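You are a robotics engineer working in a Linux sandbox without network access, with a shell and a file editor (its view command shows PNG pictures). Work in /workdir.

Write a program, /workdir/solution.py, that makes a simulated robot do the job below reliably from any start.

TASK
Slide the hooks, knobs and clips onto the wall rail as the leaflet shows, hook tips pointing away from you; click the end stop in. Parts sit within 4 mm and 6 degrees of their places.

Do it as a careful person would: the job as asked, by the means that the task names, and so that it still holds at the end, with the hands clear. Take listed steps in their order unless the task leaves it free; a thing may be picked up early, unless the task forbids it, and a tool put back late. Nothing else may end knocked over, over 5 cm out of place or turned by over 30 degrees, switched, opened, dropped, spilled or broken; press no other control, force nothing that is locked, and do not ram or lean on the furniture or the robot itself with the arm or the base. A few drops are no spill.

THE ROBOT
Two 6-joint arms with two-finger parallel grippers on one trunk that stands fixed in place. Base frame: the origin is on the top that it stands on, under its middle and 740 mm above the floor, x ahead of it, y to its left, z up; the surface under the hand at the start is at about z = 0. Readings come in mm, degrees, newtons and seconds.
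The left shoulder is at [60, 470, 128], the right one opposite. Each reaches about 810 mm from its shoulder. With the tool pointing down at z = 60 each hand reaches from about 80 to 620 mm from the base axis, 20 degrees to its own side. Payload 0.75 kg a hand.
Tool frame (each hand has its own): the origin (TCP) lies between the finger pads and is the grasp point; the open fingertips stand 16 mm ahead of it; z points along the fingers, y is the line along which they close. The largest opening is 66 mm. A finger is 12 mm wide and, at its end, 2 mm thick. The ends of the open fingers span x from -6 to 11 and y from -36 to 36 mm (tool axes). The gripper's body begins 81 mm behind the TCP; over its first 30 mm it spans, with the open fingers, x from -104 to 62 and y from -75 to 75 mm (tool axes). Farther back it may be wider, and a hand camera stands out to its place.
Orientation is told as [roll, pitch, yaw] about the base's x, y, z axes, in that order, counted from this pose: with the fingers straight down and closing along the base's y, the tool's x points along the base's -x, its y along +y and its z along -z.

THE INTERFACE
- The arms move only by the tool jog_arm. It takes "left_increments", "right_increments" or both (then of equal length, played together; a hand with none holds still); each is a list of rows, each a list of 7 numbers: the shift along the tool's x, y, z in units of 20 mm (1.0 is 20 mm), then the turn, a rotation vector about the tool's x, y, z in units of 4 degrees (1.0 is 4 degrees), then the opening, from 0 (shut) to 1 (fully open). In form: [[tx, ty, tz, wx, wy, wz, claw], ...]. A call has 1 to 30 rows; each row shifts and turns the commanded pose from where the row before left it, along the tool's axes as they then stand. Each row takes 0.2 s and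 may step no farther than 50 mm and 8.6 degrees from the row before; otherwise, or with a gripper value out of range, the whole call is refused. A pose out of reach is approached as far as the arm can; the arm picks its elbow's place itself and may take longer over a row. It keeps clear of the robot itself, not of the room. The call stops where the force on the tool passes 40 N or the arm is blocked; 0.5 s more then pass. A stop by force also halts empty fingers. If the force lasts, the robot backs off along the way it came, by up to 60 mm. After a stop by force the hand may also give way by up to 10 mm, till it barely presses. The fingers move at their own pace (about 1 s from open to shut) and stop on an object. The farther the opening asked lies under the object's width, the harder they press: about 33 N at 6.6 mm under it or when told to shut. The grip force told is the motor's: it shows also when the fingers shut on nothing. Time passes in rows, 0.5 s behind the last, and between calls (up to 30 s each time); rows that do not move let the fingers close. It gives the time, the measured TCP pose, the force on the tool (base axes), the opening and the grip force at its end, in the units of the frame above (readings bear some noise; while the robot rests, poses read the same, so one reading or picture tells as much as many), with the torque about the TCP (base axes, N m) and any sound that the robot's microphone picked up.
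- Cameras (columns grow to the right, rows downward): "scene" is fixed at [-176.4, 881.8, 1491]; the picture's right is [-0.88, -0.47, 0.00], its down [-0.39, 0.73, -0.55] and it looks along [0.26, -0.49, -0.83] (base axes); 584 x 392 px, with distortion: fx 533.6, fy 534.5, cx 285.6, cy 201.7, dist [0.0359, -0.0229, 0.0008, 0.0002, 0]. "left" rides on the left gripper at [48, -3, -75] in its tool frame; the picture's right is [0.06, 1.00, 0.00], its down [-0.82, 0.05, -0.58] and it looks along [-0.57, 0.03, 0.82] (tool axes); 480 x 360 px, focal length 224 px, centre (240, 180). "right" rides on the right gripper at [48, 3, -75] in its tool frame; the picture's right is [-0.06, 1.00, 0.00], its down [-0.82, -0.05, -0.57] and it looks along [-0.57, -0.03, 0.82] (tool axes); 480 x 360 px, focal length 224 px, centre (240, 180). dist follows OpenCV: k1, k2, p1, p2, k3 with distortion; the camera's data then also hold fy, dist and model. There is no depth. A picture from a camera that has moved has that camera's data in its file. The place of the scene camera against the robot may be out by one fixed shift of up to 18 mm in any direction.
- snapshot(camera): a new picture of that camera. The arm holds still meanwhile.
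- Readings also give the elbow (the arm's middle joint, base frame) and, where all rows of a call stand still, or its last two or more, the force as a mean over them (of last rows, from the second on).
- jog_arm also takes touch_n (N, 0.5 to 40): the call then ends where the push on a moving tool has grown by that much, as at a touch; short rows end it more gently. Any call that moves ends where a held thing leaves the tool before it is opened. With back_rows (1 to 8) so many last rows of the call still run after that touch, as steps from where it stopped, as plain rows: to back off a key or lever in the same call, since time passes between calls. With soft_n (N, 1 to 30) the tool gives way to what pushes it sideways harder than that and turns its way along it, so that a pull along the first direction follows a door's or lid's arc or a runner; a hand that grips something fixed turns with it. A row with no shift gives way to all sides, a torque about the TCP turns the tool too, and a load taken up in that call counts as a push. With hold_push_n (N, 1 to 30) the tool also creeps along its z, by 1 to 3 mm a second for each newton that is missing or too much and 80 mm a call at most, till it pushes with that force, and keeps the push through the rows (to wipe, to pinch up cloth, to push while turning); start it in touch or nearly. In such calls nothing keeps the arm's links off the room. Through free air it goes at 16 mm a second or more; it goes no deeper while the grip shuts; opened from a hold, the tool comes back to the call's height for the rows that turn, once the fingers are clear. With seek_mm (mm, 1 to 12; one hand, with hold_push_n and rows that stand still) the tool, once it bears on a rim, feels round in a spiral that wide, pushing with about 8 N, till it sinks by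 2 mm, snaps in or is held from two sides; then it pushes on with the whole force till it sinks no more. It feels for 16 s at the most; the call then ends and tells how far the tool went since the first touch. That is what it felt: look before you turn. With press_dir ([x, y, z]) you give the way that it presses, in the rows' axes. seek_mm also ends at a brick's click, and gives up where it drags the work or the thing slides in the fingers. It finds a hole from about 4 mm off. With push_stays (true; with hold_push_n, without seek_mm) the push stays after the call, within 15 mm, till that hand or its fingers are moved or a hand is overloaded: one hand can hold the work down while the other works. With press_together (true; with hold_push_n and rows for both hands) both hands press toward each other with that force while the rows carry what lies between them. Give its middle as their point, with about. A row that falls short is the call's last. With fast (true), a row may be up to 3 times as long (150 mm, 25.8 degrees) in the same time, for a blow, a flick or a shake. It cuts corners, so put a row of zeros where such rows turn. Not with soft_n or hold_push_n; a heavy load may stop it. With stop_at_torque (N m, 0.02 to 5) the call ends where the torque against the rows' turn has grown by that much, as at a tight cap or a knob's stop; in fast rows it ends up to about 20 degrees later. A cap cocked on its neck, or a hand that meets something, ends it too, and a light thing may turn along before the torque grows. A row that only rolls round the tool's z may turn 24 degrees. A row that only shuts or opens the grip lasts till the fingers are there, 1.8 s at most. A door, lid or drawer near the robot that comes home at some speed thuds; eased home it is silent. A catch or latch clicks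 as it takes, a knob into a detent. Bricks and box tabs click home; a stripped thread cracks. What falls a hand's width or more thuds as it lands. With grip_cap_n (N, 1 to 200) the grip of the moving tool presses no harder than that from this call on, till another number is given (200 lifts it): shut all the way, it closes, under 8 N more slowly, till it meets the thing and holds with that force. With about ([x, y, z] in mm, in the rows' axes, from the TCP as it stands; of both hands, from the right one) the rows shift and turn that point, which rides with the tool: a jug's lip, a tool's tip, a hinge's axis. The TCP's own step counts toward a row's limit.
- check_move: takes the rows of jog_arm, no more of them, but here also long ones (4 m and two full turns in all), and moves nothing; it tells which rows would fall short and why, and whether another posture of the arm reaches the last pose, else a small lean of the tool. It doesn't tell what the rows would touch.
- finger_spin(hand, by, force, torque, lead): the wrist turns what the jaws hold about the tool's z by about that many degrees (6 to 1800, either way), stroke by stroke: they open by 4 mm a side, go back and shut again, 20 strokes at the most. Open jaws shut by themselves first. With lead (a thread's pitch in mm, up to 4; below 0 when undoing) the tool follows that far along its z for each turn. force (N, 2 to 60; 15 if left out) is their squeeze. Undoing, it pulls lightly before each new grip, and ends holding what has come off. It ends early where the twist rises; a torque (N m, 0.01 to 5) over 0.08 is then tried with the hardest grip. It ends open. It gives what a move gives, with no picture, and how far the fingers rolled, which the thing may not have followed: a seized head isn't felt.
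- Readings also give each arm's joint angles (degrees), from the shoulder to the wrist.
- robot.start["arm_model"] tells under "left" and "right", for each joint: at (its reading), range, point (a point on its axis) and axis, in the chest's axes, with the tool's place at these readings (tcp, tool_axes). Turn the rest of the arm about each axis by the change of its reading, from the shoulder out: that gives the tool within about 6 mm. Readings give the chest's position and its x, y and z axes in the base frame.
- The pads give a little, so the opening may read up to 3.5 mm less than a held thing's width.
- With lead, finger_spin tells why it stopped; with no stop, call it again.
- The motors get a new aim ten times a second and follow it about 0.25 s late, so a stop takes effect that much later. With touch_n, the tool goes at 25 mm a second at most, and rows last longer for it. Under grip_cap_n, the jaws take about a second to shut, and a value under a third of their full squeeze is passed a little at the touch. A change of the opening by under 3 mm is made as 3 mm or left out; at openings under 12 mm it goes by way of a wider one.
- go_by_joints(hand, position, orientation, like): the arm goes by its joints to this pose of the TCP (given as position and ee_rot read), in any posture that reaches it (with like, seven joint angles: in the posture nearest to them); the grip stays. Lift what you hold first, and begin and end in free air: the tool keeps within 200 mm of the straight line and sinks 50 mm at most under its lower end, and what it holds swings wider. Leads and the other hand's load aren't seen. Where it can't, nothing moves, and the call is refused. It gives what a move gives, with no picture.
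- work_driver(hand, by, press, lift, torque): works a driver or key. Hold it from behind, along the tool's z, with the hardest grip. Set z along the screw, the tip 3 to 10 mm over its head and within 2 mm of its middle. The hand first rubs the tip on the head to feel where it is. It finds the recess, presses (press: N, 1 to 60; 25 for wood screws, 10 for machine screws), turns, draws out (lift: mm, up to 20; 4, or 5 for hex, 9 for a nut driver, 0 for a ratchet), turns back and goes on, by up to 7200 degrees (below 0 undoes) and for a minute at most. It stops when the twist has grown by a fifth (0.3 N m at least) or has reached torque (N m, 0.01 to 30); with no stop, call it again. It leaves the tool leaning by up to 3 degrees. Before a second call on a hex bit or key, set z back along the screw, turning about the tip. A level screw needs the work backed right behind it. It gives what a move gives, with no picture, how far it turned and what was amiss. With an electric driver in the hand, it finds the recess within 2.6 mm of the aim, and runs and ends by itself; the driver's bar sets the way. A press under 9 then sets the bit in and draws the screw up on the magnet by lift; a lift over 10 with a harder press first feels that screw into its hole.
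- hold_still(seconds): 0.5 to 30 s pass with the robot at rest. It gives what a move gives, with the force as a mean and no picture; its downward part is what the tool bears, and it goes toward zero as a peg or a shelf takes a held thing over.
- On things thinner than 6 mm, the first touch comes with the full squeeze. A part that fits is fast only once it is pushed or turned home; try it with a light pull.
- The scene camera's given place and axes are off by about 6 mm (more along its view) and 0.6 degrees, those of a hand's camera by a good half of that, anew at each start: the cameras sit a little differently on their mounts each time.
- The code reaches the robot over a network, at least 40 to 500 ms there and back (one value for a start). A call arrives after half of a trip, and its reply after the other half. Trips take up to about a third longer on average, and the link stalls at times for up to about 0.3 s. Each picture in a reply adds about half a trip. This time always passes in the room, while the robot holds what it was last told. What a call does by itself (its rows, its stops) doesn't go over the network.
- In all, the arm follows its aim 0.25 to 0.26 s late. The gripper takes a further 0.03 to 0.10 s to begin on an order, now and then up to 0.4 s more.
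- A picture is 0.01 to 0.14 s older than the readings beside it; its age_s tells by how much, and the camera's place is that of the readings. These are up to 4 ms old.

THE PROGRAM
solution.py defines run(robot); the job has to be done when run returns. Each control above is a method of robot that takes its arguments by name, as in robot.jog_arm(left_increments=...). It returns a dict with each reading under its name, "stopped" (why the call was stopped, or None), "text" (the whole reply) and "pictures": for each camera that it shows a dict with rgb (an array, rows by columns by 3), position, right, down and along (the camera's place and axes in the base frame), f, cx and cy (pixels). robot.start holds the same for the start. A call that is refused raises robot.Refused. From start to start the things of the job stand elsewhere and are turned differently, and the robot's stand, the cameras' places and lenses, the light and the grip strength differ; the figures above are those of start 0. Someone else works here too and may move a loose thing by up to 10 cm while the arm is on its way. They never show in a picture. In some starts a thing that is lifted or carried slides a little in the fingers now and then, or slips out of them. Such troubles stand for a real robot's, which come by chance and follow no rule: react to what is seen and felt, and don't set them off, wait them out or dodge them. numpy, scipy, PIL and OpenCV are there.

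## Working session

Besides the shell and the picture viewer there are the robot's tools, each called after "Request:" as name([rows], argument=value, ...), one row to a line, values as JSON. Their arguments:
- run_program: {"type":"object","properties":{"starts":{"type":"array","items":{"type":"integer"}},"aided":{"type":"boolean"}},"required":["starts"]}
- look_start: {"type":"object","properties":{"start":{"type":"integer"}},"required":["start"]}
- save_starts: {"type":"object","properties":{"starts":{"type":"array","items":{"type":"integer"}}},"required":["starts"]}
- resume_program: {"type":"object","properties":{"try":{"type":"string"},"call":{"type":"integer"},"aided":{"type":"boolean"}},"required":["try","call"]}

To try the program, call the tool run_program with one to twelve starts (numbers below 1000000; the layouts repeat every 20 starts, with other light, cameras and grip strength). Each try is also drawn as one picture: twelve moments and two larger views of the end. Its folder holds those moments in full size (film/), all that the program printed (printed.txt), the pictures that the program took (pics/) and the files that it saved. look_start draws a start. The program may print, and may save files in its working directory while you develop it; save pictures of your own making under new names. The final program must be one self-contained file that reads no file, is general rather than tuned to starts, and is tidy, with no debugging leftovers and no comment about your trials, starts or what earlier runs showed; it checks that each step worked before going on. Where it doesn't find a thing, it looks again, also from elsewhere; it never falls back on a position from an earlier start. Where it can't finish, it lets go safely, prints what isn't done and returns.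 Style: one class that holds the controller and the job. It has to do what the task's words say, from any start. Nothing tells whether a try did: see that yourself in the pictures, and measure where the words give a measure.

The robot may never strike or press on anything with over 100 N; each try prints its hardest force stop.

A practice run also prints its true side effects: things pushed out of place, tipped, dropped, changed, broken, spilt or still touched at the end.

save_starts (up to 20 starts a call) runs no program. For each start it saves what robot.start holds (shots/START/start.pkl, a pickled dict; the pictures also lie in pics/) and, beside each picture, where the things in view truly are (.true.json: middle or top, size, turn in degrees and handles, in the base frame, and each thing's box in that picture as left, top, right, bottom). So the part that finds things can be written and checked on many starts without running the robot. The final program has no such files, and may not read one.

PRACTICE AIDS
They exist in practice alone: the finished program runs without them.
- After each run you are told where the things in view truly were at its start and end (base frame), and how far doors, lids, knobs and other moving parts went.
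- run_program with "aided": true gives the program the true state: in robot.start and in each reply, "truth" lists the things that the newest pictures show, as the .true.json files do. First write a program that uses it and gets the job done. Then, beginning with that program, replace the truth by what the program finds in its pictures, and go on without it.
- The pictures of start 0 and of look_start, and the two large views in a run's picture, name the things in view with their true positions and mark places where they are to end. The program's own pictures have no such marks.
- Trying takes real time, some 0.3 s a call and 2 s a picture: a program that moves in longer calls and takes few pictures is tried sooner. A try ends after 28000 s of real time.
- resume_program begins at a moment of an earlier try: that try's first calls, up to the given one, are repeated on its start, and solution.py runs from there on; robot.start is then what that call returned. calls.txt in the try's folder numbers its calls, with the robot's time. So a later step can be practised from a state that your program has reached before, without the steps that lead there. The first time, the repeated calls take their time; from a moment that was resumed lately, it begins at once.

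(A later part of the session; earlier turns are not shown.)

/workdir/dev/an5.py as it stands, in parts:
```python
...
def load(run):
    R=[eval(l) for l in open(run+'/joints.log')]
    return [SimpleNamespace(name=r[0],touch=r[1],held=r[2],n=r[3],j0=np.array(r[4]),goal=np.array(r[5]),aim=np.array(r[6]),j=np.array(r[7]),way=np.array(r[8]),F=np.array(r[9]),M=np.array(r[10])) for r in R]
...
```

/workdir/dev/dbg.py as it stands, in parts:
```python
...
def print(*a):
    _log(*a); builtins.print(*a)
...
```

View /workdir/runs/025_start107/film.png

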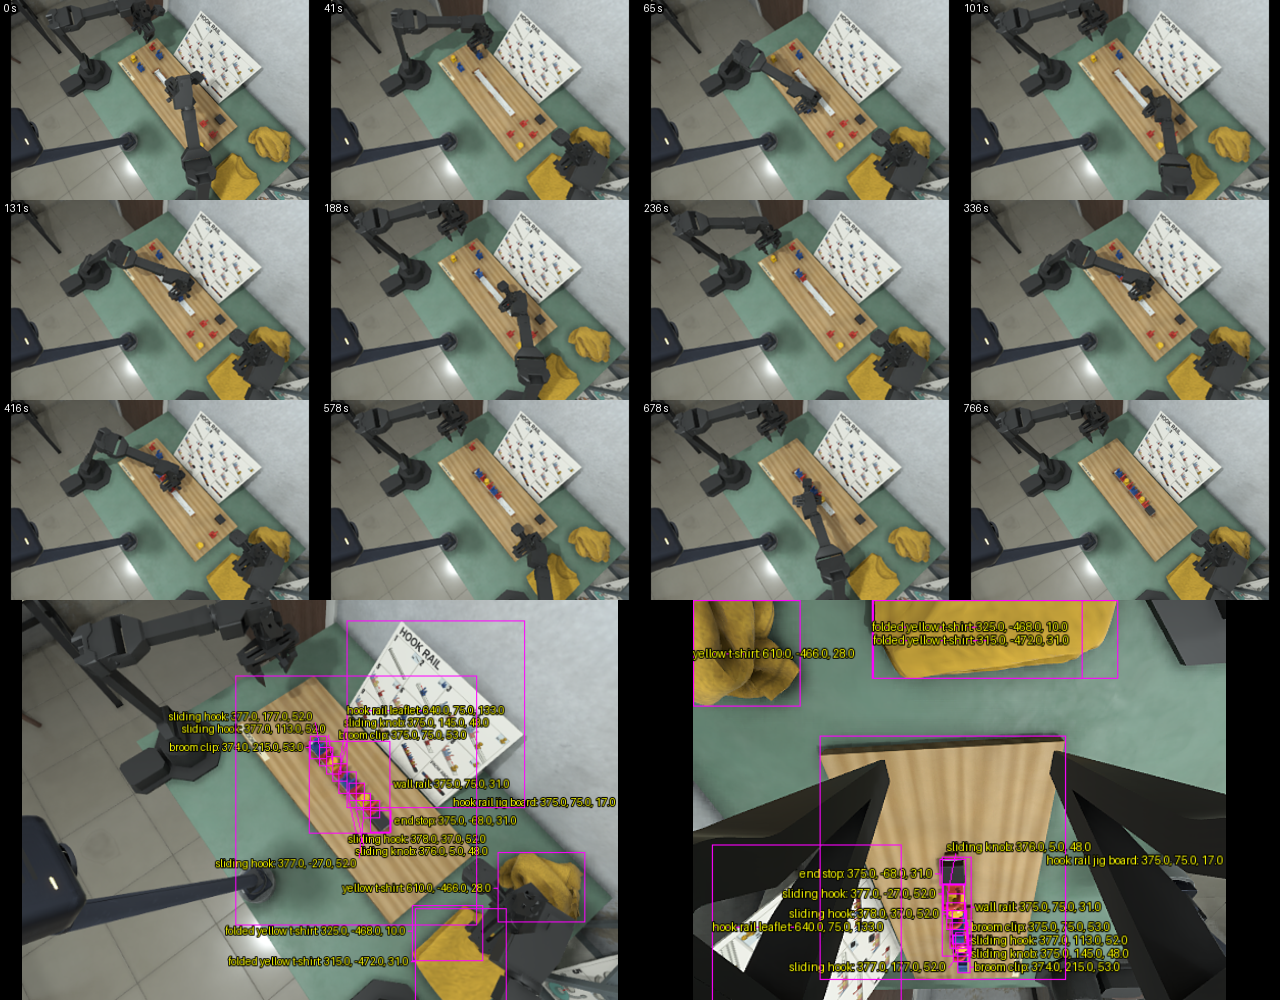

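Request:
run_program(starts=[5212,7713,9314,20415,33316,41817,52618,68419,71202,84603,90305,123408])

```text
start 5212: the program ran to its end; ended at 1074 s after 660 calls; force stops 0; side effects: none; picture: runs/026_start5212/film.png
truly, at the start (base frame, mm): broom clip middle [455.0, 320.0, 48.0], turned -90.0 degrees; sliding hook middle [292.0, -170.0, 47.0], turned -90.0 degrees; sliding knob middle [310.0, 395.0, 43.0], turned -90.0 degrees; sliding hook middle [387.0, -245.0, 47.0], turned -90.0 degrees; broom clip middle [310.0, 320.0, 48.0], turned -90.0 degrees; sliding hook middle [387.0, -170.0, 47.0], turned -90.0 degrees; sliding knob middle [290.0, -245.0, 43.0], turned -90.0 degrees; sliding hook middle [457.0, 395.0, 47.0], turned -90.0 degrees; end stop middle [475.0, -207.0, 30.0], turned -90.0 degrees; wall rail middle [375.0, 75.0, 31.0], turned -90.0 degrees; hook rail jig board middle [375.0, 75.0, 17.0], turned -90.0 degrees; hook rail leaflet middle [640.0, 75.0, 133.0], turned -90.0 degrees
truly, at the end (base frame, mm): broom clip middle [375.0, 76.0, 53.0], turned -90.0 degrees; sliding hook middle [377.0, 114.0, 52.0], turned -90.0 degrees; sliding knob middle [375.0, 146.0, 48.0], turned -90.0 degrees; sliding hook middle [377.0, 38.0, 52.0], turned -90.0 degrees; broom clip middle [374.0, 216.0, 53.0], turned -90.0 degrees; sliding hook middle [377.0, 178.0, 52.0], turned -90.0 degrees; sliding knob middle [375.0, 6.0, 48.0], turned -90.0 degrees; sliding hook middle [377.0, -26.0, 52.0], turned -90.0 degrees; end stop middle [375.0, -67.0, 31.0], turned -90.0 degrees; folded yellow t-shirt middle [315.0, -472.0, 31.0], turned -89.0 degrees; folded yellow t-shirt middle [325.0, -468.0, 10.0], turned -91.0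 degrees; wall rail middle [375.0, 76.0, 31.0], turned -90.0 degrees; yellow t-shirt middle [610.0, -466.0, 28.0], its own corners (two of the hem, then the upper outer ends) [[547.0, -448.0, 2.0], [576.0, -535.0, 2.0], [606.0, -562.0, 1.0], [566.0, -383.0, 1.0]], the middle of its top edge [710.0, -487.0, 2.0], 20% lying open; hook rail jig board middle [375.0, 76.0, 17.0], turned -90.0 degrees; hook rail leaflet middle [640.0, 75.0, 133.0], turned -90.0 degrees
Trying again: the clip has slid in the fingers
Done: all parts are on the rail and the end stop has clicked in.

start 7713: the program ran to its end; ended at 845 s after 621 calls; force stops 0; side effects: none; picture: runs/026_start7713/film.png
truly, at the start (base frame, mm): broom clip middle [455.0, 320.0, 48.0], turned -90.0 degrees; sliding hook middle [292.0, -170.0, 47.0], turned -90.0 degrees; sliding knob middle [310.0, 395.0, 43.0], turned -90.0 degrees; sliding hook middle [387.0, -245.0, 47.0], turned -90.0 degrees; broom clip middle [310.0, 320.0, 48.0], turned -90.0 degrees; sliding hook middle [387.0, -170.0, 47.0], turned -90.0 degrees; sliding knob middle [290.0, -245.0, 43.0], turned -90.0 degrees; sliding hook middle [457.0, 395.0, 47.0], turned -90.0 degrees; end stop middle [475.0, -207.0, 30.0], turned -90.0 degrees; wall rail middle [375.0, 75.0, 31.0], turned -90.0 degrees; hook rail jig board middle [375.0, 75.0, 17.0], turned -90.0 degrees; hook rail leaflet middle [640.0, 75.0, 133.0], turned -90.0 degrees
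truly, at the end (base frame, mm): broom clip middle [375.0, 75.0, 53.0], turned -90.0 degrees; sliding hook middle [378.0, 113.0, 52.0], turned -90.0 degrees; sliding knob middle [375.0, 145.0, 48.0], turned -90.0 degrees; sliding hook middle [378.0, 37.0, 52.0], turned -90.0 degrees; broom clip middle [375.0, 215.0, 53.0], turned -90.0 degrees; sliding hook middle [377.0, 177.0, 52.0], turned -90.0 degrees; sliding knob middle [376.0, 5.0, 48.0], turned -90.0 degrees; sliding hook middle [377.0, -27.0, 52.0], turned -90.0 degrees; end stop middle [376.0, -68.0, 31.0], turned -90.0 degrees; folded yellow t-shirt middle [315.0, -472.0, 31.0], turned -89.0 degrees; folded yellow t-shirt middle [325.0, -468.0, 10.0], turned -91.0 degrees; wall rail middle [375.0, 76.0, 31.0], turned -90.0 degrees; yellow t-shirt middle [610.0, -466.0, 28.0], its own corners (two of the hem, then the upper outer ends) [[547.0, -448.0, 2.0], [576.0, -535.0, 2.0], [606.0, -562.0, 1.0], [566.0, -384.0, 1.0]], the middle of its top edge [710.0, -487.0, 2.0], 20% lying open; hook rail jig board middle [375.0, 75.0, 17.0], turned -90.0 degrees; hook rail leaflet middle [640.0, 75.0, 133.0], turned -90.0 degrees
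Trying again: the hook has slid in the fingers
Done: all parts are on the rail and the end stop has clicked in.

start 9314: the program ran to its end; ended at 802 s after 633 calls; force stops 0; side effects: none; picture: runs/026_start9314/film.png
truly, at the start (base frame, mm): broom clip middle [455.0, 320.0, 48.0], turned -90.0 degrees; sliding hook middle [292.0, -170.0, 47.0], turned -90.0 degrees; sliding knob middle [310.0, 395.0, 43.0], turned -90.0 degrees; sliding hook middle [387.0, -245.0, 47.0], turned -90.0 degrees; broom clip middle [310.0, 320.0, 48.0], turned -90.0 degrees; sliding hook middle [387.0, -170.0, 47.0], turned -90.0 degrees; sliding knob middle [290.0, -245.0, 43.0], turned -90.0 degrees; sliding hook middle [457.0, 395.0, 47.0], turned -90.0 degrees; end stop middle [475.0, -207.0, 30.0], turned -90.0 degrees; wall rail middle [375.0, 75.0, 31.0], turned -90.0 degrees; hook rail jig board middle [375.0, 75.0, 17.0], turned -90.0 degrees; hook rail leaflet middle [640.0, 75.0, 133.0], turned -90.0 degrees
truly, at the end (base frame, mm): broom clip middle [375.0, 76.0, 53.0], turned -90.0 degrees; sliding hook middle [377.0, 114.0, 52.0], turned -90.0 degrees; sliding knob middle [375.0, 146.0, 48.0], turned -90.0 degrees; sliding hook middle [377.0, 38.0, 52.0], turned -90.0 degrees; broom clip middle [374.0, 216.0, 53.0], turned -90.0 degrees; sliding hook middle [377.0, 178.0, 52.0], turned -90.0 degrees; sliding knob middle [375.0, 6.0, 48.0], turned -90.0 degrees; sliding hook middle [377.0, -26.0, 52.0], turned -90.0 degrees; end stop middle [375.0, -67.0, 31.0], turned -90.0 degrees; folded yellow t-shirt middle [315.0, -472.0, 31.0], turned -89.0 degrees; folded yellow t-shirt middle [325.0, -468.0, 10.0], turned -91.0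 degrees; wall rail middle [375.0, 76.0, 31.0], turned -90.0 degrees; yellow t-shirt middle [610.0, -466.0, 28.0], its own corners (two of the hem, then the upper outer ends) [[547.0, -448.0, 2.0], [576.0, -535.0, 2.0], [606.0, -562.0, 1.0], [566.0, -384.0, 1.0]], the middle of its top edge [710.0, -487.0, 2.0], 20% lying open; hook rail jig board middle [375.0, 76.0, 17.0], turned -90.0 degrees; hook rail leaflet middle [640.0, 75.0, 133.0], turned -90.0 degrees
Trying again: the clip isn't gripped across its base
Done: all parts are on the rail and the end stop has clicked in.

start 20415: the program ran to its end; ended at 1134 s after 658 calls; force stops 0; side effects: none; picture: runs/026_start20415/film.png
truly, at the start (base frame, mm): broom clip middle [455.0, 320.0, 48.0], turned -90.0 degrees; sliding hook middle [292.0, -170.0, 47.0], turned -90.0 degrees; sliding knob middle [310.0, 395.0, 43.0], turned -90.0 degrees; sliding hook middle [387.0, -245.0, 47.0], turned -90.0 degrees; broom clip middle [310.0, 320.0, 48.0], turned -90.0 degrees; sliding hook middle [387.0, -170.0, 47.0], turned -90.0 degrees; sliding knob middle [290.0, -245.0, 43.0], turned -90.0 degrees; sliding hook middle [457.0, 395.0, 47.0], turned -90.0 degrees; end stop middle [475.0, -207.0, 30.0], turned -90.0 degrees; wall rail middle [375.0, 75.0, 31.0], turned -90.0 degrees; hook rail jig board middle [375.0, 75.0, 17.0], turned -90.0 degrees; hook rail leaflet middle [640.0, 75.0, 133.0], turned -90.0 degrees
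truly, at the end (base frame, mm): broom clip middle [375.0, 76.0, 53.0], turned -90.0 degrees; sliding hook middle [377.0, 114.0, 52.0], turned -90.0 degrees; sliding knob middle [374.0, 146.0, 48.0], turned -90.0 degrees; sliding hook middle [378.0, 38.0, 52.0], turned -90.0 degrees; broom clip middle [374.0, 216.0, 53.0], turned -90.0 degrees; sliding hook middle [377.0, 178.0, 52.0], turned -90.0 degrees; sliding knob middle [376.0, 6.0, 48.0], turned -90.0 degrees; sliding hook middle [378.0, -26.0, 52.0], turned -90.0 degrees; end stop middle [376.0, -68.0, 31.0], turned -90.0 degrees; folded yellow t-shirt middle [315.0, -472.0, 31.0], turned -89.0 degrees; folded yellow t-shirt middle [325.0, -468.0, 10.0], turned -91.0 degrees; wall rail middle [375.0, 76.0, 31.0], turned -90.0 degrees; yellow t-shirt middle [610.0, -466.0, 28.0], its own corners (two of the hem, then the upper outer ends) [[547.0, -448.0, 2.0], [576.0, -535.0, 2.0], [606.0, -562.0, 1.0], [566.0, -384.0, 1.0]], the middle of its top edge [710.0, -487.0, 2.0], 20% lying open; hook rail jig board middle [375.0, 75.0, 17.0], turned -90.0 degrees; hook rail leaflet middle [640.0, 75.0, 133.0], turned -90.0 degrees
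Trying again: the clip isn't where it was
Done: all parts are on the rail and the end stop has clicked in.

start 33316: the program ran to its end; ended at 841 s after 649 calls; force stops 0; side effects: none; picture: runs/026_start33316/film.png
truly, at the start (base frame, mm): broom clip middle [455.0, 320.0, 48.0], turned -90.0 degrees; sliding hook middle [292.0, -170.0, 47.0], turned -90.0 degrees; sliding knob middle [310.0, 395.0, 43.0], turned -90.0 degrees; sliding hook middle [387.0, -245.0, 47.0], turned -90.0 degrees; broom clip middle [310.0, 320.0, 48.0], turned -90.0 degrees; sliding hook middle [387.0, -170.0, 47.0], turned -90.0 degrees; sliding knob middle [290.0, -245.0, 43.0], turned -90.0 degrees; sliding hook middle [457.0, 395.0, 47.0], turned -90.0 degrees; end stop middle [475.0, -207.0, 30.0], turned -90.0 degrees; wall rail middle [375.0, 75.0, 31.0], turned -90.0 degrees; hook rail jig board middle [375.0, 75.0, 17.0], turned -90.0 degrees; hook rail leaflet middle [640.0, 75.0, 133.0], turned -90.0 degrees
truly, at the end (base frame, mm): broom clip middle [375.0, 76.0, 53.0], turned -90.0 degrees; sliding hook middle [377.0, 114.0, 52.0], turned -90.0 degrees; sliding knob middle [375.0, 146.0, 48.0], turned -90.0 degrees; sliding hook middle [377.0, 38.0, 52.0], turned -90.0 degrees; broom clip middle [374.0, 216.0, 53.0], turned -90.0 degrees; sliding hook middle [377.0, 178.0, 52.0], turned -90.0 degrees; sliding knob middle [375.0, 6.0, 48.0], turned -90.0 degrees; sliding hook middle [378.0, -27.0, 52.0], turned -90.0 degrees; end stop middle [376.0, -68.0, 31.0], turned -90.0 degrees; folded yellow t-shirt middle [315.0, -472.0, 31.0], turned -89.0 degrees; folded yellow t-shirt middle [325.0, -468.0, 10.0], turned -91.0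 degrees; wall rail middle [375.0, 76.0, 31.0], turned -90.0 degrees; yellow t-shirt middle [610.0, -466.0, 28.0], its own corners (two of the hem, then the upper outer ends) [[547.0, -448.0, 2.0], [576.0, -535.0, 2.0], [606.0, -562.0, 1.0], [566.0, -383.0, 1.0]], the middle of its top edge [710.0, -487.0, 2.0], 20% lying open; hook rail jig board middle [375.0, 75.0, 17.0], turned -90.0 degrees; hook rail leaflet middle [640.0, 75.0, 133.0], turned -90.0 degrees
Trying again: the left arm was stopped: stopped in row 11 (left hand): the held thing left the tool; the commanded pose is now the measured one
Done: all parts are on the rail and the end stop has clicked in.

start 41817: the program ran to its end; ended at 997 s after 638 calls; force stops 0; side effects: none; picture: runs/026_start41817/film.png
truly, at the start (base frame, mm): broom clip middle [455.0, 320.0, 48.0], turned -90.0 degrees; sliding hook middle [292.0, -170.0, 47.0], turned -90.0 degrees; sliding knob middle [310.0, 395.0, 43.0], turned -90.0 degrees; sliding hook middle [387.0, -245.0, 47.0], turned -90.0 degrees; broom clip middle [310.0, 320.0, 48.0], turned -90.0 degrees; sliding hook middle [387.0, -170.0, 47.0], turned -90.0 degrees; sliding knob middle [290.0, -245.0, 43.0], turned -90.0 degrees; sliding hook middle [457.0, 395.0, 47.0], turned -90.0 degrees; end stop middle [475.0, -207.0, 30.0], turned -90.0 degrees; wall rail middle [375.0, 75.0, 31.0], turned -90.0 degrees; hook rail jig board middle [375.0, 75.0, 17.0], turned -90.0 degrees; hook rail leaflet middle [640.0, 75.0, 133.0], turned -90.0 degrees
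truly, at the end (base frame, mm): broom clip middle [375.0, 76.0, 53.0], turned -90.0 degrees; sliding hook middle [378.0, 114.0, 52.0], turned -90.0 degrees; sliding knob middle [375.0, 146.0, 48.0], turned -90.0 degrees; sliding hook middle [377.0, 38.0, 52.0], turned -90.0 degrees; broom clip middle [375.0, 216.0, 53.0], turned -90.0 degrees; sliding hook middle [377.0, 178.0, 52.0], turned -90.0 degrees; sliding knob middle [375.0, 6.0, 48.0], turned -90.0 degrees; sliding hook middle [378.0, -26.0, 52.0], turned -90.0 degrees; end stop middle [375.0, -68.0, 31.0], turned -90.0 degrees; folded yellow t-shirt middle [315.0, -472.0, 31.0], turned -89.0 degrees; folded yellow t-shirt middle [325.0, -468.0, 10.0], turned -91.0 degrees; wall rail middle [375.0, 76.0, 31.0], turned -90.0 degrees; yellow t-shirt middle [610.0, -466.0, 28.0], its own corners (two of the hem, then the upper outer ends) [[547.0, -448.0, 2.0], [576.0, -535.0, 2.0], [606.0, -562.0, 1.0], [566.0, -383.0, 1.0]], the middle of its top edge [710.0, -487.0, 2.0], 20% lying open; hook rail jig board middle [375.0, 75.0, 17.0], turned -90.0 degrees; hook rail leaflet middle [640.0, 75.0, 133.0], turned -90.0 degrees
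Trying again: the knob isn't where it was
Done: all parts are on the rail and the end stop has clicked in.

start 52618: the program ran to its end; ended at 962 s after 617 calls; force stops 0; side effects: none; picture: runs/026_start52618/film.png
truly, at the start (base frame, mm): broom clip middle [455.0, 320.0, 48.0], turned -90.0 degrees; sliding hook middle [292.0, -170.0, 47.0], turned -90.0 degrees; sliding knob middle [310.0, 395.0, 43.0], turned -90.0 degrees; sliding hook middle [387.0, -245.0, 47.0], turned -90.0 degrees; broom clip middle [310.0, 320.0, 48.0], turned -90.0 degrees; sliding hook middle [387.0, -170.0, 47.0], turned -90.0 degrees; sliding knob middle [290.0, -245.0, 43.0], turned -90.0 degrees; sliding hook middle [457.0, 395.0, 47.0], turned -90.0 degrees; end stop middle [475.0, -207.0, 30.0], turned -90.0 degrees; wall rail middle [375.0, 75.0, 31.0], turned -90.0 degrees; hook rail jig board middle [375.0, 75.0, 17.0], turned -90.0 degrees; hook rail leaflet middle [640.0, 75.0, 133.0], turned -90.0 degrees
truly, at the end (base frame, mm): broom clip middle [375.0, 75.0, 53.0], turned -90.0 degrees; sliding hook middle [377.0, 113.0, 52.0], turned -90.0 degrees; sliding knob middle [375.0, 145.0, 48.0], turned -90.0 degrees; sliding hook middle [377.0, 37.0, 52.0], turned -90.0 degrees; broom clip middle [375.0, 215.0, 53.0], turned -90.0 degrees; sliding hook middle [377.0, 177.0, 52.0], turned -90.0 degrees; sliding knob middle [376.0, 5.0, 48.0], turned -90.0 degrees; sliding hook middle [378.0, -27.0, 52.0], turned -90.0 degrees; end stop middle [376.0, -68.0, 31.0], turned -90.0 degrees; folded yellow t-shirt middle [315.0, -472.0, 31.0], turned -89.0 degrees; folded yellow t-shirt middle [325.0, -468.0, 10.0], turned -91.0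 degrees; wall rail middle [375.0, 76.0, 31.0], turned -90.0 degrees; yellow t-shirt middle [610.0, -466.0, 28.0], its own corners (two of the hem, then the upper outer ends) [[547.0, -448.0, 2.0], [576.0, -535.0, 2.0], [606.0, -562.0, 1.0], [566.0, -384.0, 1.0]], the middle of its top edge [710.0, -487.0, 2.0], 20% lying open; hook rail jig board middle [375.0, 75.0, 17.0], turned -90.0 degrees; hook rail leaflet middle [640.0, 75.0, 133.0], turned -90.0 degrees
Trying again: the clip isn't where it was
Done: all parts are on the rail and the end stop has clicked in.

start 68419: the program ran to its end; ended at 982 s after 642 calls; force stops 0; side effects: none; picture: runs/026_start68419/film.png
truly, at the start (base frame, mm): broom clip middle [455.0, 320.0, 48.0], turned -90.0 degrees; sliding hook middle [292.0, -170.0, 47.0], turned -90.0 degrees; sliding knob middle [310.0, 395.0, 43.0], turned -90.0 degrees; sliding hook middle [387.0, -245.0, 47.0], turned -90.0 degrees; broom clip middle [310.0, 320.0, 48.0], turned -90.0 degrees; sliding hook middle [387.0, -170.0, 47.0], turned -90.0 degrees; sliding knob middle [290.0, -245.0, 43.0], turned -90.0 degrees; sliding hook middle [457.0, 395.0, 47.0], turned -90.0 degrees; end stop middle [475.0, -207.0, 30.0], turned -90.0 degrees; wall rail middle [375.0, 75.0, 31.0], turned -90.0 degrees; hook rail jig board middle [375.0, 75.0, 17.0], turned -90.0 degrees; hook rail leaflet middle [640.0, 75.0, 133.0], turned -90.0 degrees
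truly, at the end (base frame, mm): broom clip middle [375.0, 75.0, 53.0], turned -90.0 degrees; sliding hook middle [377.0, 113.0, 52.0], turned -90.0 degrees; sliding knob middle [375.0, 145.0, 48.0], turned -90.0 degrees; sliding hook middle [377.0, 37.0, 52.0], turned -90.0 degrees; broom clip middle [375.0, 215.0, 53.0], turned -90.0 degrees; sliding hook middle [377.0, 177.0, 52.0], turned -90.0 degrees; sliding knob middle [376.0, 5.0, 48.0], turned -90.0 degrees; sliding hook middle [377.0, -27.0, 52.0], turned -90.0 degrees; end stop middle [376.0, -69.0, 31.0], turned -90.0 degrees; folded yellow t-shirt middle [315.0, -472.0, 31.0], turned -89.0 degrees; folded yellow t-shirt middle [325.0, -468.0, 10.0], turned -91.0 degrees; wall rail middle [375.0, 75.0, 31.0], turned -90.0 degrees; yellow t-shirt middle [610.0, -466.0, 28.0], its own corners (two of the hem, then the upper outer ends) [[547.0, -448.0, 2.0], [576.0, -535.0, 2.0], [606.0, -562.0, 1.0], [566.0, -384.0, 1.0]], the middle of its top edge [710.0, -487.0, 2.0], 20% lying open; hook rail jig board middle [375.0, 75.0, 17.0], turned -90.0 degrees; hook rail leaflet middle [640.0, 75.0, 133.0], turned -90.0 degrees
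Done: all parts are on the rail and the end stop has clicked in.

start 71202: the program ran to its end; ended at 847 s after 665 calls; force stops 0; side effects: none; picture: runs/026_start71202/film.png
truly, at the start (base frame, mm): broom clip middle [455.0, 370.0, 48.0], turned -90.0 degrees; sliding hook middle [292.0, -120.0, 47.0], turned -90.0 degrees; sliding knob middle [310.0, 445.0, 43.0], turned -90.0 degrees; sliding hook middle [387.0, -195.0, 47.0], turned -90.0 degrees; broom clip middle [310.0, 370.0, 48.0], turned -90.0 degrees; sliding hook middle [387.0, -120.0, 47.0], turned -90.0 degrees; sliding knob middle [290.0, -195.0, 43.0], turned -90.0 degrees; sliding hook middle [457.0, 445.0, 47.0], turned -90.0 degrees; end stop middle [475.0, -157.0, 30.0], turned -90.0 degrees; wall rail middle [375.0, 125.0, 31.0], turned -90.0 degrees; hook rail jig board middle [375.0, 125.0, 17.0], turned -90.0 degrees; hook rail leaflet middle [640.0, 125.0, 133.0], turned -90.0 degrees
truly, at the end (base frame, mm): broom clip middle [376.0, 125.0, 53.0], turned -90.0 degrees; sliding hook middle [377.0, 163.0, 52.0], turned -90.0 degrees; sliding knob middle [375.0, 195.0, 48.0], turned -90.0 degrees; sliding hook middle [378.0, 87.0, 52.0], turned -90.0 degrees; broom clip middle [375.0, 265.0, 53.0], turned -90.0 degrees; sliding hook middle [377.0, 227.0, 52.0], turned -90.0 degrees; sliding knob middle [375.0, 55.0, 48.0], turned -90.0 degrees; sliding hook middle [378.0, 23.0, 52.0], turned -89.0 degrees; end stop middle [376.0, -18.0, 31.0], turned -90.0 degrees; folded yellow t-shirt middle [315.0, -422.0, 31.0], turned -89.0 degrees; folded yellow t-shirt middle [325.0, -418.0, 10.0], turned -91.0 degrees; wall rail middle [375.0, 125.0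, 31.0], turned -90.0 degrees; hook rail jig board middle [375.0, 125.0, 17.0], turned -90.0 degrees; yellow t-shirt middle [610.0, -416.0, 28.0], its own corners (two of the hem, then the upper outer ends) [[547.0, -398.0, 2.0], [576.0, -485.0, 2.0], [606.0, -512.0, 1.0], [566.0, -334.0, 1.0]], the middle of its top edge [710.0, -437.0, 2.0], 20% lying open; hook rail leaflet middle [640.0, 125.0, 133.0], turned -90.0 degrees
Trying again: the clip isn't where it was
Done: all parts are on the rail and the end stop has clicked in.

start 84603: the program ran to its end; ended at 807 s after 613 calls; force stops 0; side effects: none; picture: runs/026_start84603/film.png
truly, at the start (base frame, mm): broom clip middle [455.0, 270.0, 48.0], turned -90.0 degrees; sliding hook middle [292.0, -220.0, 47.0], turned -90.0 degrees; sliding knob middle [310.0, 345.0, 43.0], turned -90.0 degrees; sliding hook middle [387.0, -295.0, 47.0], turned -90.0 degrees; broom clip middle [310.0, 270.0, 48.0], turned -90.0 degrees; sliding hook middle [387.0, -220.0, 47.0], turned -90.0 degrees; sliding knob middle [290.0, -295.0, 43.0], turned -90.0 degrees; sliding hook middle [457.0, 345.0, 47.0], turned -90.0 degrees; end stop middle [475.0, -257.0, 30.0], turned -90.0 degrees; wall rail middle [375.0, 25.0, 31.0], turned -90.0 degrees; hook rail jig board middle [375.0, 25.0, 17.0], turned -90.0 degrees; hook rail leaflet middle [640.0, 25.0, 133.0], turned -90.0 degrees
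truly, at the end (base frame, mm): broom clip middle [375.0, 25.0, 53.0], turned -90.0 degrees; sliding hook middle [377.0, 63.0, 52.0], turned -90.0 degrees; sliding knob middle [375.0, 96.0, 48.0], turned -90.0 degrees; sliding hook middle [377.0, -13.0, 52.0], turned -90.0 degrees; broom clip middle [375.0, 166.0, 53.0], turned -90.0 degrees; sliding hook middle [377.0, 128.0, 52.0], turned -90.0 degrees; sliding knob middle [376.0, -45.0, 48.0], turned -90.0 degrees; sliding hook middle [377.0, -77.0, 52.0], turned -90.0 degrees; end stop middle [375.0, -118.0, 31.0], turned -90.0 degrees; folded yellow t-shirt middle [315.0, -522.0, 31.0], turned -89.0 degrees; folded yellow t-shirt middle [325.0, -518.0, 10.0], turned -91.0 degrees; yellow t-shirt middle [610.0, -516.0, 28.0], its own corners (two of the hem, then the upper outer ends) [[547.0, -498.0, 2.0], [576.0, -585.0, 2.0], [606.0, -612.0, 1.0], [566.0, -434.0, 1.0]], the middle of its top edge [710.0, -537.0, 2.0], 20% lying open; wall rail middle [375.0, 26.0, 31.0], turned -90.0 degrees; hook rail jig board middle [375.0, 25.0, 17.0], turned -90.0 degrees
Trying again: the hook isn't where it was
Done: all parts are on the rail and the end stop has clicked in.

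start 90305: the program ran to its end; ended at 1099 s after 673 calls; force stops 0; side effects: none; picture: runs/026_start90305/film.png
truly, at the start (base frame, mm): broom clip middle [455.0, 370.0, 48.0], turned -90.0 degrees; sliding hook middle [292.0, -120.0, 47.0], turned -90.0 degrees; sliding knob middle [310.0, 445.0, 43.0], turned -90.0 degrees; sliding hook middle [387.0, -195.0, 47.0], turned -90.0 degrees; broom clip middle [310.0, 370.0, 48.0], turned -90.0 degrees; sliding hook middle [387.0, -120.0, 47.0], turned -90.0 degrees; sliding knob middle [290.0, -195.0, 43.0], turned -90.0 degrees; sliding hook middle [457.0, 445.0, 47.0], turned -90.0 degrees; end stop middle [475.0, -157.0, 30.0], turned -90.0 degrees; wall rail middle [375.0, 125.0, 31.0], turned -90.0 degrees; hook rail jig board middle [375.0, 125.0, 17.0], turned -90.0 degrees; hook rail leaflet middle [640.0, 125.0, 133.0], turned -90.0 degrees
truly, at the end (base frame, mm): broom clip middle [375.0, 126.0, 53.0], turned -90.0 degrees; sliding hook middle [377.0, 164.0, 52.0], turned -90.0 degrees; sliding knob middle [375.0, 196.0, 48.0], turned -90.0 degrees; sliding hook middle [377.0, 88.0, 52.0], turned -90.0 degrees; broom clip middle [375.0, 266.0, 53.0], turned -90.0 degrees; sliding hook middle [377.0, 228.0, 52.0], turned -90.0 degrees; sliding knob middle [375.0, 56.0, 48.0], turned -90.0 degrees; sliding hook middle [377.0, 23.0, 52.0], turned -90.0 degrees; end stop middle [375.0, -17.0, 31.0], turned -90.0 degrees; folded yellow t-shirt middle [315.0, -422.0, 31.0], turned -89.0 degrees; folded yellow t-shirt middle [325.0, -418.0, 10.0], turned -91.0 degrees; wall rail middle [375.0, 126.0, 31.0], turned -90.0 degrees; hook rail jig board middle [375.0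, 126.0, 17.0], turned -90.0 degrees; yellow t-shirt middle [610.0, -416.0, 28.0], its own corners (two of the hem, then the upper outer ends) [[547.0, -398.0, 2.0], [576.0, -485.0, 2.0], [606.0, -512.0, 1.0], [566.0, -333.0, 1.0]], the middle of its top edge [710.0, -437.0, 2.0], 20% lying open; hook rail leaflet middle [640.0, 125.0, 133.0], turned -90.0 degrees
Trying again: the left arm was stopped: stopped in row 5 (left hand): the held thing left the tool; the commanded pose is now the measured one
Done: all parts are on the rail and the end stop has clicked in.

start 123408: the program ran to its end; ended at 769 s after 622 calls; force stops 0; side effects: none; picture: runs/026_start123408/film.png
truly, at the start (base frame, mm): broom clip middle [455.0, 270.0, 48.0], turned -90.0 degrees; sliding hook middle [292.0, -220.0, 47.0], turned -90.0 degrees; sliding knob middle [310.0, 345.0, 43.0], turned -90.0 degrees; sliding hook middle [387.0, -295.0, 47.0], turned -90.0 degrees; broom clip middle [310.0, 270.0, 48.0], turned -90.0 degrees; sliding hook middle [387.0, -220.0, 47.0], turned -90.0 degrees; sliding knob middle [290.0, -295.0, 43.0], turned -90.0 degrees; sliding hook middle [457.0, 345.0, 47.0], turned -90.0 degrees; end stop middle [475.0, -257.0, 30.0], turned -90.0 degrees; wall rail middle [375.0, 25.0, 31.0], turned -90.0 degrees; hook rail jig board middle [375.0, 25.0, 17.0], turned -90.0 degrees; hook rail leaflet middle [640.0, 25.0, 133.0], turned -90.0 degrees
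truly, at the end (base frame, mm): broom clip middle [375.0, 26.0, 53.0], turned -90.0 degrees; sliding hook middle [377.0, 64.0, 52.0], turned -90.0 degrees; sliding knob middle [375.0, 96.0, 48.0], turned -90.0 degrees; sliding hook middle [378.0, -12.0, 52.0], turned -90.0 degrees; broom clip middle [374.0, 166.0, 53.0], turned -90.0 degrees; sliding hook middle [377.0, 128.0, 52.0], turned -90.0 degrees; sliding knob middle [376.0, -44.0, 48.0], turned -90.0 degrees; sliding hook middle [378.0, -77.0, 52.0], turned -90.0 degrees; end stop middle [376.0, -118.0, 31.0], turned -90.0 degrees; folded yellow t-shirt middle [315.0, -522.0, 31.0], turned -89.0 degrees; folded yellow t-shirt middle [325.0, -518.0, 10.0], turned -91.0 degrees; yellow t-shirt middle [610.0, -516.0, 28.0], its own corners (two of the hem, then the upper outer ends) [[547.0, -498.0, 2.0], [576.0, -585.0, 2.0], [606.0, -612.0, 1.0], [566.0, -433.0, 1.0]], the middle of its top edge [710.0, -537.0, 2.0], 20% lying open; wall rail middle [375.0, 26.0, 31.0], turned -90.0 degrees; hook rail jig board middle [375.0, 25.0, 17.0], turned -90.0 degrees
Trying again: the hook has slid in the fingers
Done: all parts are on the rail and the end stop has clicked in.
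```

```bash
cd /workdir && head -5 runs/025_start107/calls.txt | cut -c1-250; for r in runs/025_* runs/026_*; do echo "$r: thud $(grep -ci 'thud' $r/calls.txt) left-tool $(grep -ci 'left the tool' $r/calls.txt) stopped $(grep -ci 'stop' $r/calls.txt)"; done
```

```text
1 3.9 s jog_arm
2 8.9 s jog_arm
3 11.9 s jog_arm
4 14.4 s hold_still
5 14.5 s snapshot
runs/025_start100: thud 0 left-tool 0 stopped 0
runs/025_start101: thud 0 left-tool 0 stopped 0
runs/025_start102: thud 0 left-tool 0 stopped 0
runs/025_start103: thud 0 left-tool 0 stopped 0
runs/025_start104: thud 0 left-tool 0 stopped 0
runs/025_start105: thud 0 left-tool 0 stopped 0
runs/025_start106: thud 0 left-tool 0 stopped 0
runs/025_start107: thud 0 left-tool 0 stopped 0
runs/025_start108: thud 0 left-tool 0 stopped 0
runs/025_start109: thud 0 left-tool 0 stopped 0
runs/025_start110: thud 0 left-tool 0 stopped 0
runs/025_start111: thud 0 left-tool 0 stopped 0
runs/026_start123408: thud 0 left-tool 0 stopped 0
runs/026_start20415: thud 0 left-tool 0 stopped 0
runs/026_start33316: thud 0 left-tool 0 stopped 0
runs/026_start41817: thud 0 left-tool 0 stopped 0
runs/026_start5212: thud 0 left-tool 0 stopped 0
runs/026_start52618: thud 0 left-tool 0 stopped 0
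runs/026_start68419: thud 0 left-tool 0 stopped 0
runs/026_start71202: thud 0 left-tool 0 stopped 0
runs/026_start7713: thud 0 left-tool 0 stopped 0
runs/026_start84603: thud 0 left-tool 0 stopped 0
runs/026_start90305: thud 0 left-tool 0 stopped 0
runs/026_start9314: thud 0 left-tool 0 stopped 0
```

```bash
cd /workdir && ls runs/025_start100/pics | head -8; ls runs/025_start100/pics | wc -l; for r in 025_start100 025_start102 025_start104 026_start9314; do echo == $r; python - $r <<'E'
import sys,glob,os
r=sys.argv[1]
L=[l.split() for l in open(f'runs/{r}/calls.txt')]
n=sum(l[3]=='snapshot' for l in L); print('snapshots',n,'pngs',len(glob.glob(f'runs/{r}/pics/*.png')))
k=0
for i,l in enumerate(L):
    if l[3]=='snapshot':
        k+=1
        if L[i-1][3]=='snapshot': print('double at call',l[0],'t',l[1],'snapshot no',k)
E
done
```

```text
000_left.json
000_left.png
000_right.json
000_right.png
000_scene.json
000_scene.png
007_right.json
007_right.png
500
== 025_start100
snapshots 247 pngs 250
double at call 49 t 76.8 snapshot no 22
double at call 509 t 679.0 snapshot no 205
== 025_start102
snapshots 261 pngs 264
double at call 141 t 184.0 snapshot no 55
== 025_start104
snapshots 246 pngs 249
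== 026_start9314
snapshots 246 pngs 249
```

```bash
cd /workdir && cat > dev/sheet.py <<'E'
import sys,glob,cv2,numpy as np
def pics(r):
    return sorted([p for p in glob.glob(f'runs/{r}/pics/*.png') if not p.split('/')[-1].startswith('000_')],key=lambda p:int(p.split('/')[-1].split('_')[0]))
def tile(p,w):
    im=cv2.resize(cv2.imread(p),(w,w*3//4),interpolation=cv2.INTER_AREA)
    cv2.putText(im,p.split('/')[-1][:-4],(3,12),0,.4,(255,0,255),1); return im
E
python - <<'E'
import sys; sys.path.insert(0,'dev')
from sheet import *
rows=[]
for r,k in (('025_start100',22),('025_start102',55)):
    P=pics(r); rows.append(np.hstack([tile(p,300) for p in P[k-4:k+2]]))
cv2.imwrite('m0.png',np.vstack(rows))
# where does a hand let go early? list openings from json if present
import json
print(json.load(open(pics('025_start104')[20][:-4]+'.json')).keys())
E
python - <<'E'
for r in ('025_start104','026_start9314','025_start105'):
    L=[l.split() for l in open(f'/workdir/runs/{r}/calls.txt')]
    print(r,''.join({'snapshot':'S','jog_arm':'.','hold_still':'h'}[l[3]] for l in L))
E
```

```text
dict_keys(['position', 'right', 'down', 'along', 'f', 'cx', 'cy', 'age_s'])
025_start104 ...hS.S.S.S.S.S..hS.S.S.S.S.S.S.S.S..S.S.S......S..S.S.S..S..S.S.S.S.S........S...S.S.......S..S.S.S.S...S..S.S.S.S..S.S.S.S.S.S.S.S...S.S.S.S.S..S..S.S.S.S..S.S.S.S...S..S..S..S.S..S.S.S.S.S.S.S...S.S.S.S.S..S.S.S..........S..S.S.S.S..S..S.S.S.S..S.S.S.S...S..S.S.S..S..S.S.S.S.S.S...S..S.S.S.S..S.S.S.S.S..S.S.S.S...S..S.S.S.S..S.S...S.S.S.S.S..S.S.S.S...S.S.S.S.S..S.S.S.S.S......S..S.S.S.S..S.S.S.S.S..S..S.S.S.S...S..S.S..S.S.....S.S.S.S...S..S.S.S.S..S.S.S.S..S..S.S.S.S...S..S.S.S.S....S.S...S..S.S.S.S..S.S.S.S.S..S.S.S.S...S.S.S.S.S..S..S.S.S......S..S.S.S.S..S..S.S.S.S.S..S.S.S...S.S.S.S.S..S..S.S.S.S..S.S......S..S..S.S..
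026_start9314 ...hS.S.S.S.S.S..hS.S.S.S.S.S.S.S.S..S.S..S...........S..S.S.S..S....S.S.S.S.S...S..S.S.S.S...S..S.S.S.S..S.S.S.S.S.S.S.S...S.S.S.S.S..S..S.S.S.S..S.S.S.S...S..S.S.S..S..S...S.S.S.S.S....S.S.S.S.S.S...S.S.S.S.S..S.S.S.........S..S.S.S.S..S.S.S.S..S..S.S.S.S...S..S.S.S.S...S.S.S.S.S.S...S..S.S.S.S..S.S.S.S.S..S.S.S.S...S..S.S.S..S....S.S.S.S.S...S.S.S.S.S..S.S.S.S.S......S..S.S.S.S..S..S.S.S.S.S..S.S.S.S...S..S.S.S..S..S.S.S...S..S.S.S..S..S.S.S.S.S..S.S.S.S...S..S.S.S.S..S.S...S..S.S.S.S..S.S.S.S.S..S.S.S.S...S.S.S.S.S..S..S.S.S.......S..S.S.S.S..S..S.S.S.S...S..S.S.S...S..S.S.S...S.S.S.S.S..S..S.S.S..S..S.S.S.....S..S..S.S..
025_start105 ...hS.S.S.S.S.S..hS.S.S.S.S.S.S.S.S..S.S..S......S..S.S.S.S..S.S.S.S.......S..S.S.S...S..S.S..S.S..S.S.S.S.S.S.S.S.S...S.S.S..S.S..S..S.S.S.S..S.S.S...S..S.S.S.S..S.S.S.S.S.S.S.S...S.S.S.S.S..S.S.S......S..S.S.S.S...S.S.S.S.S..S.S.S...S..S.S..S.S..S.S.S.S.S.S.S...S..S.S.S.S..S.S.S.S..S..S.S.S...S..S..S..S.S..S.S.S...S.S.S.S.S....S.S.S.S.S...S.S.S.S.S..S.S.S.S.S......S..S.S.S.S..S..S..S.S.S..S.S.S...S..S.S.S.S..S.S.S.S.S...S..S.S.S.S..S.S.S.S........S..S.S.S...S..S.S.S.S...S.S.S.S...S..S.S.S.S..S.S.S.S.S..S.S.S...S..S.S.S.S...S.S.S...S.S.S.S.S..S.S.S.S......S..S.S.S.S..S..S.S.S.S..S.S.S...S.S.S.S.S..S..S.S.S..S..S.S........S..S..S.S..
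```

View /workdir/m0.png

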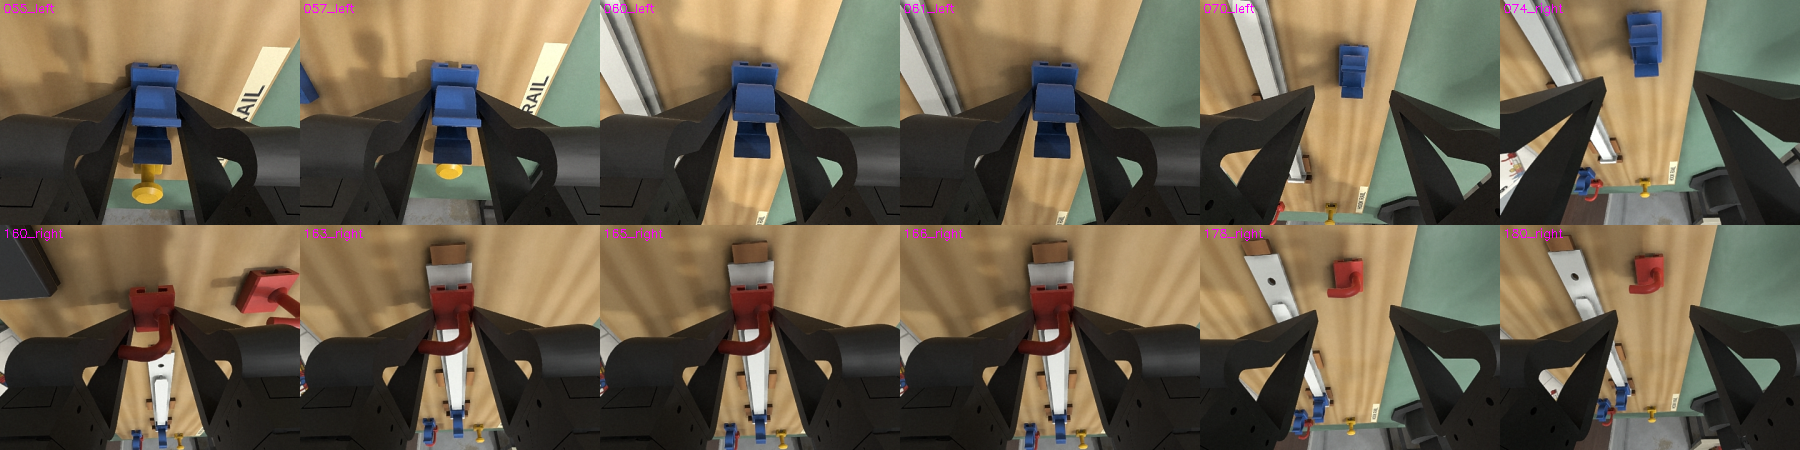

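```bash
cd /workdir && python - <<'E'
import sys; sys.path.insert(0,'dev')
from sheet import *
def sheet(P,name,w=180,c=11):
    T=[tile(p,w) for p in P]
    while len(T)%c: T.append(np.zeros_like(T[0]))
    cv2.imwrite(name,np.vstack([np.hstack(T[i:i+c]) for i in range(0,len(T),c)]))
def share(p,kind):
    im=cv2.imread(p).astype(float)[80:260,190:290]; b,g,r=im.transpose(2,0,1)
    return ((b>r*1.5)&(b>40)).mean() if kind=='b' else ((r>2.4*b)&(g>1.9*b)&(r>90)).mean()
for r,kind,name in (('025_start100','b','m0.png'),('025_start102','b','m1.png'),('025_start104','y','z.png'),('026_start9314','b','z1.png')):
    P=pics(r); s=np.array([share(p,kind)>.12 for p in P]); s=np.convolve(s,[1,1,1],'same')>0
    Q=[p for p,k in zip(P,s) if k]; print(r,len(Q)); sheet(Q,name)
E
```

```text
025_start100 93
025_start102 79
025_start104 50
026_start9314 86
```

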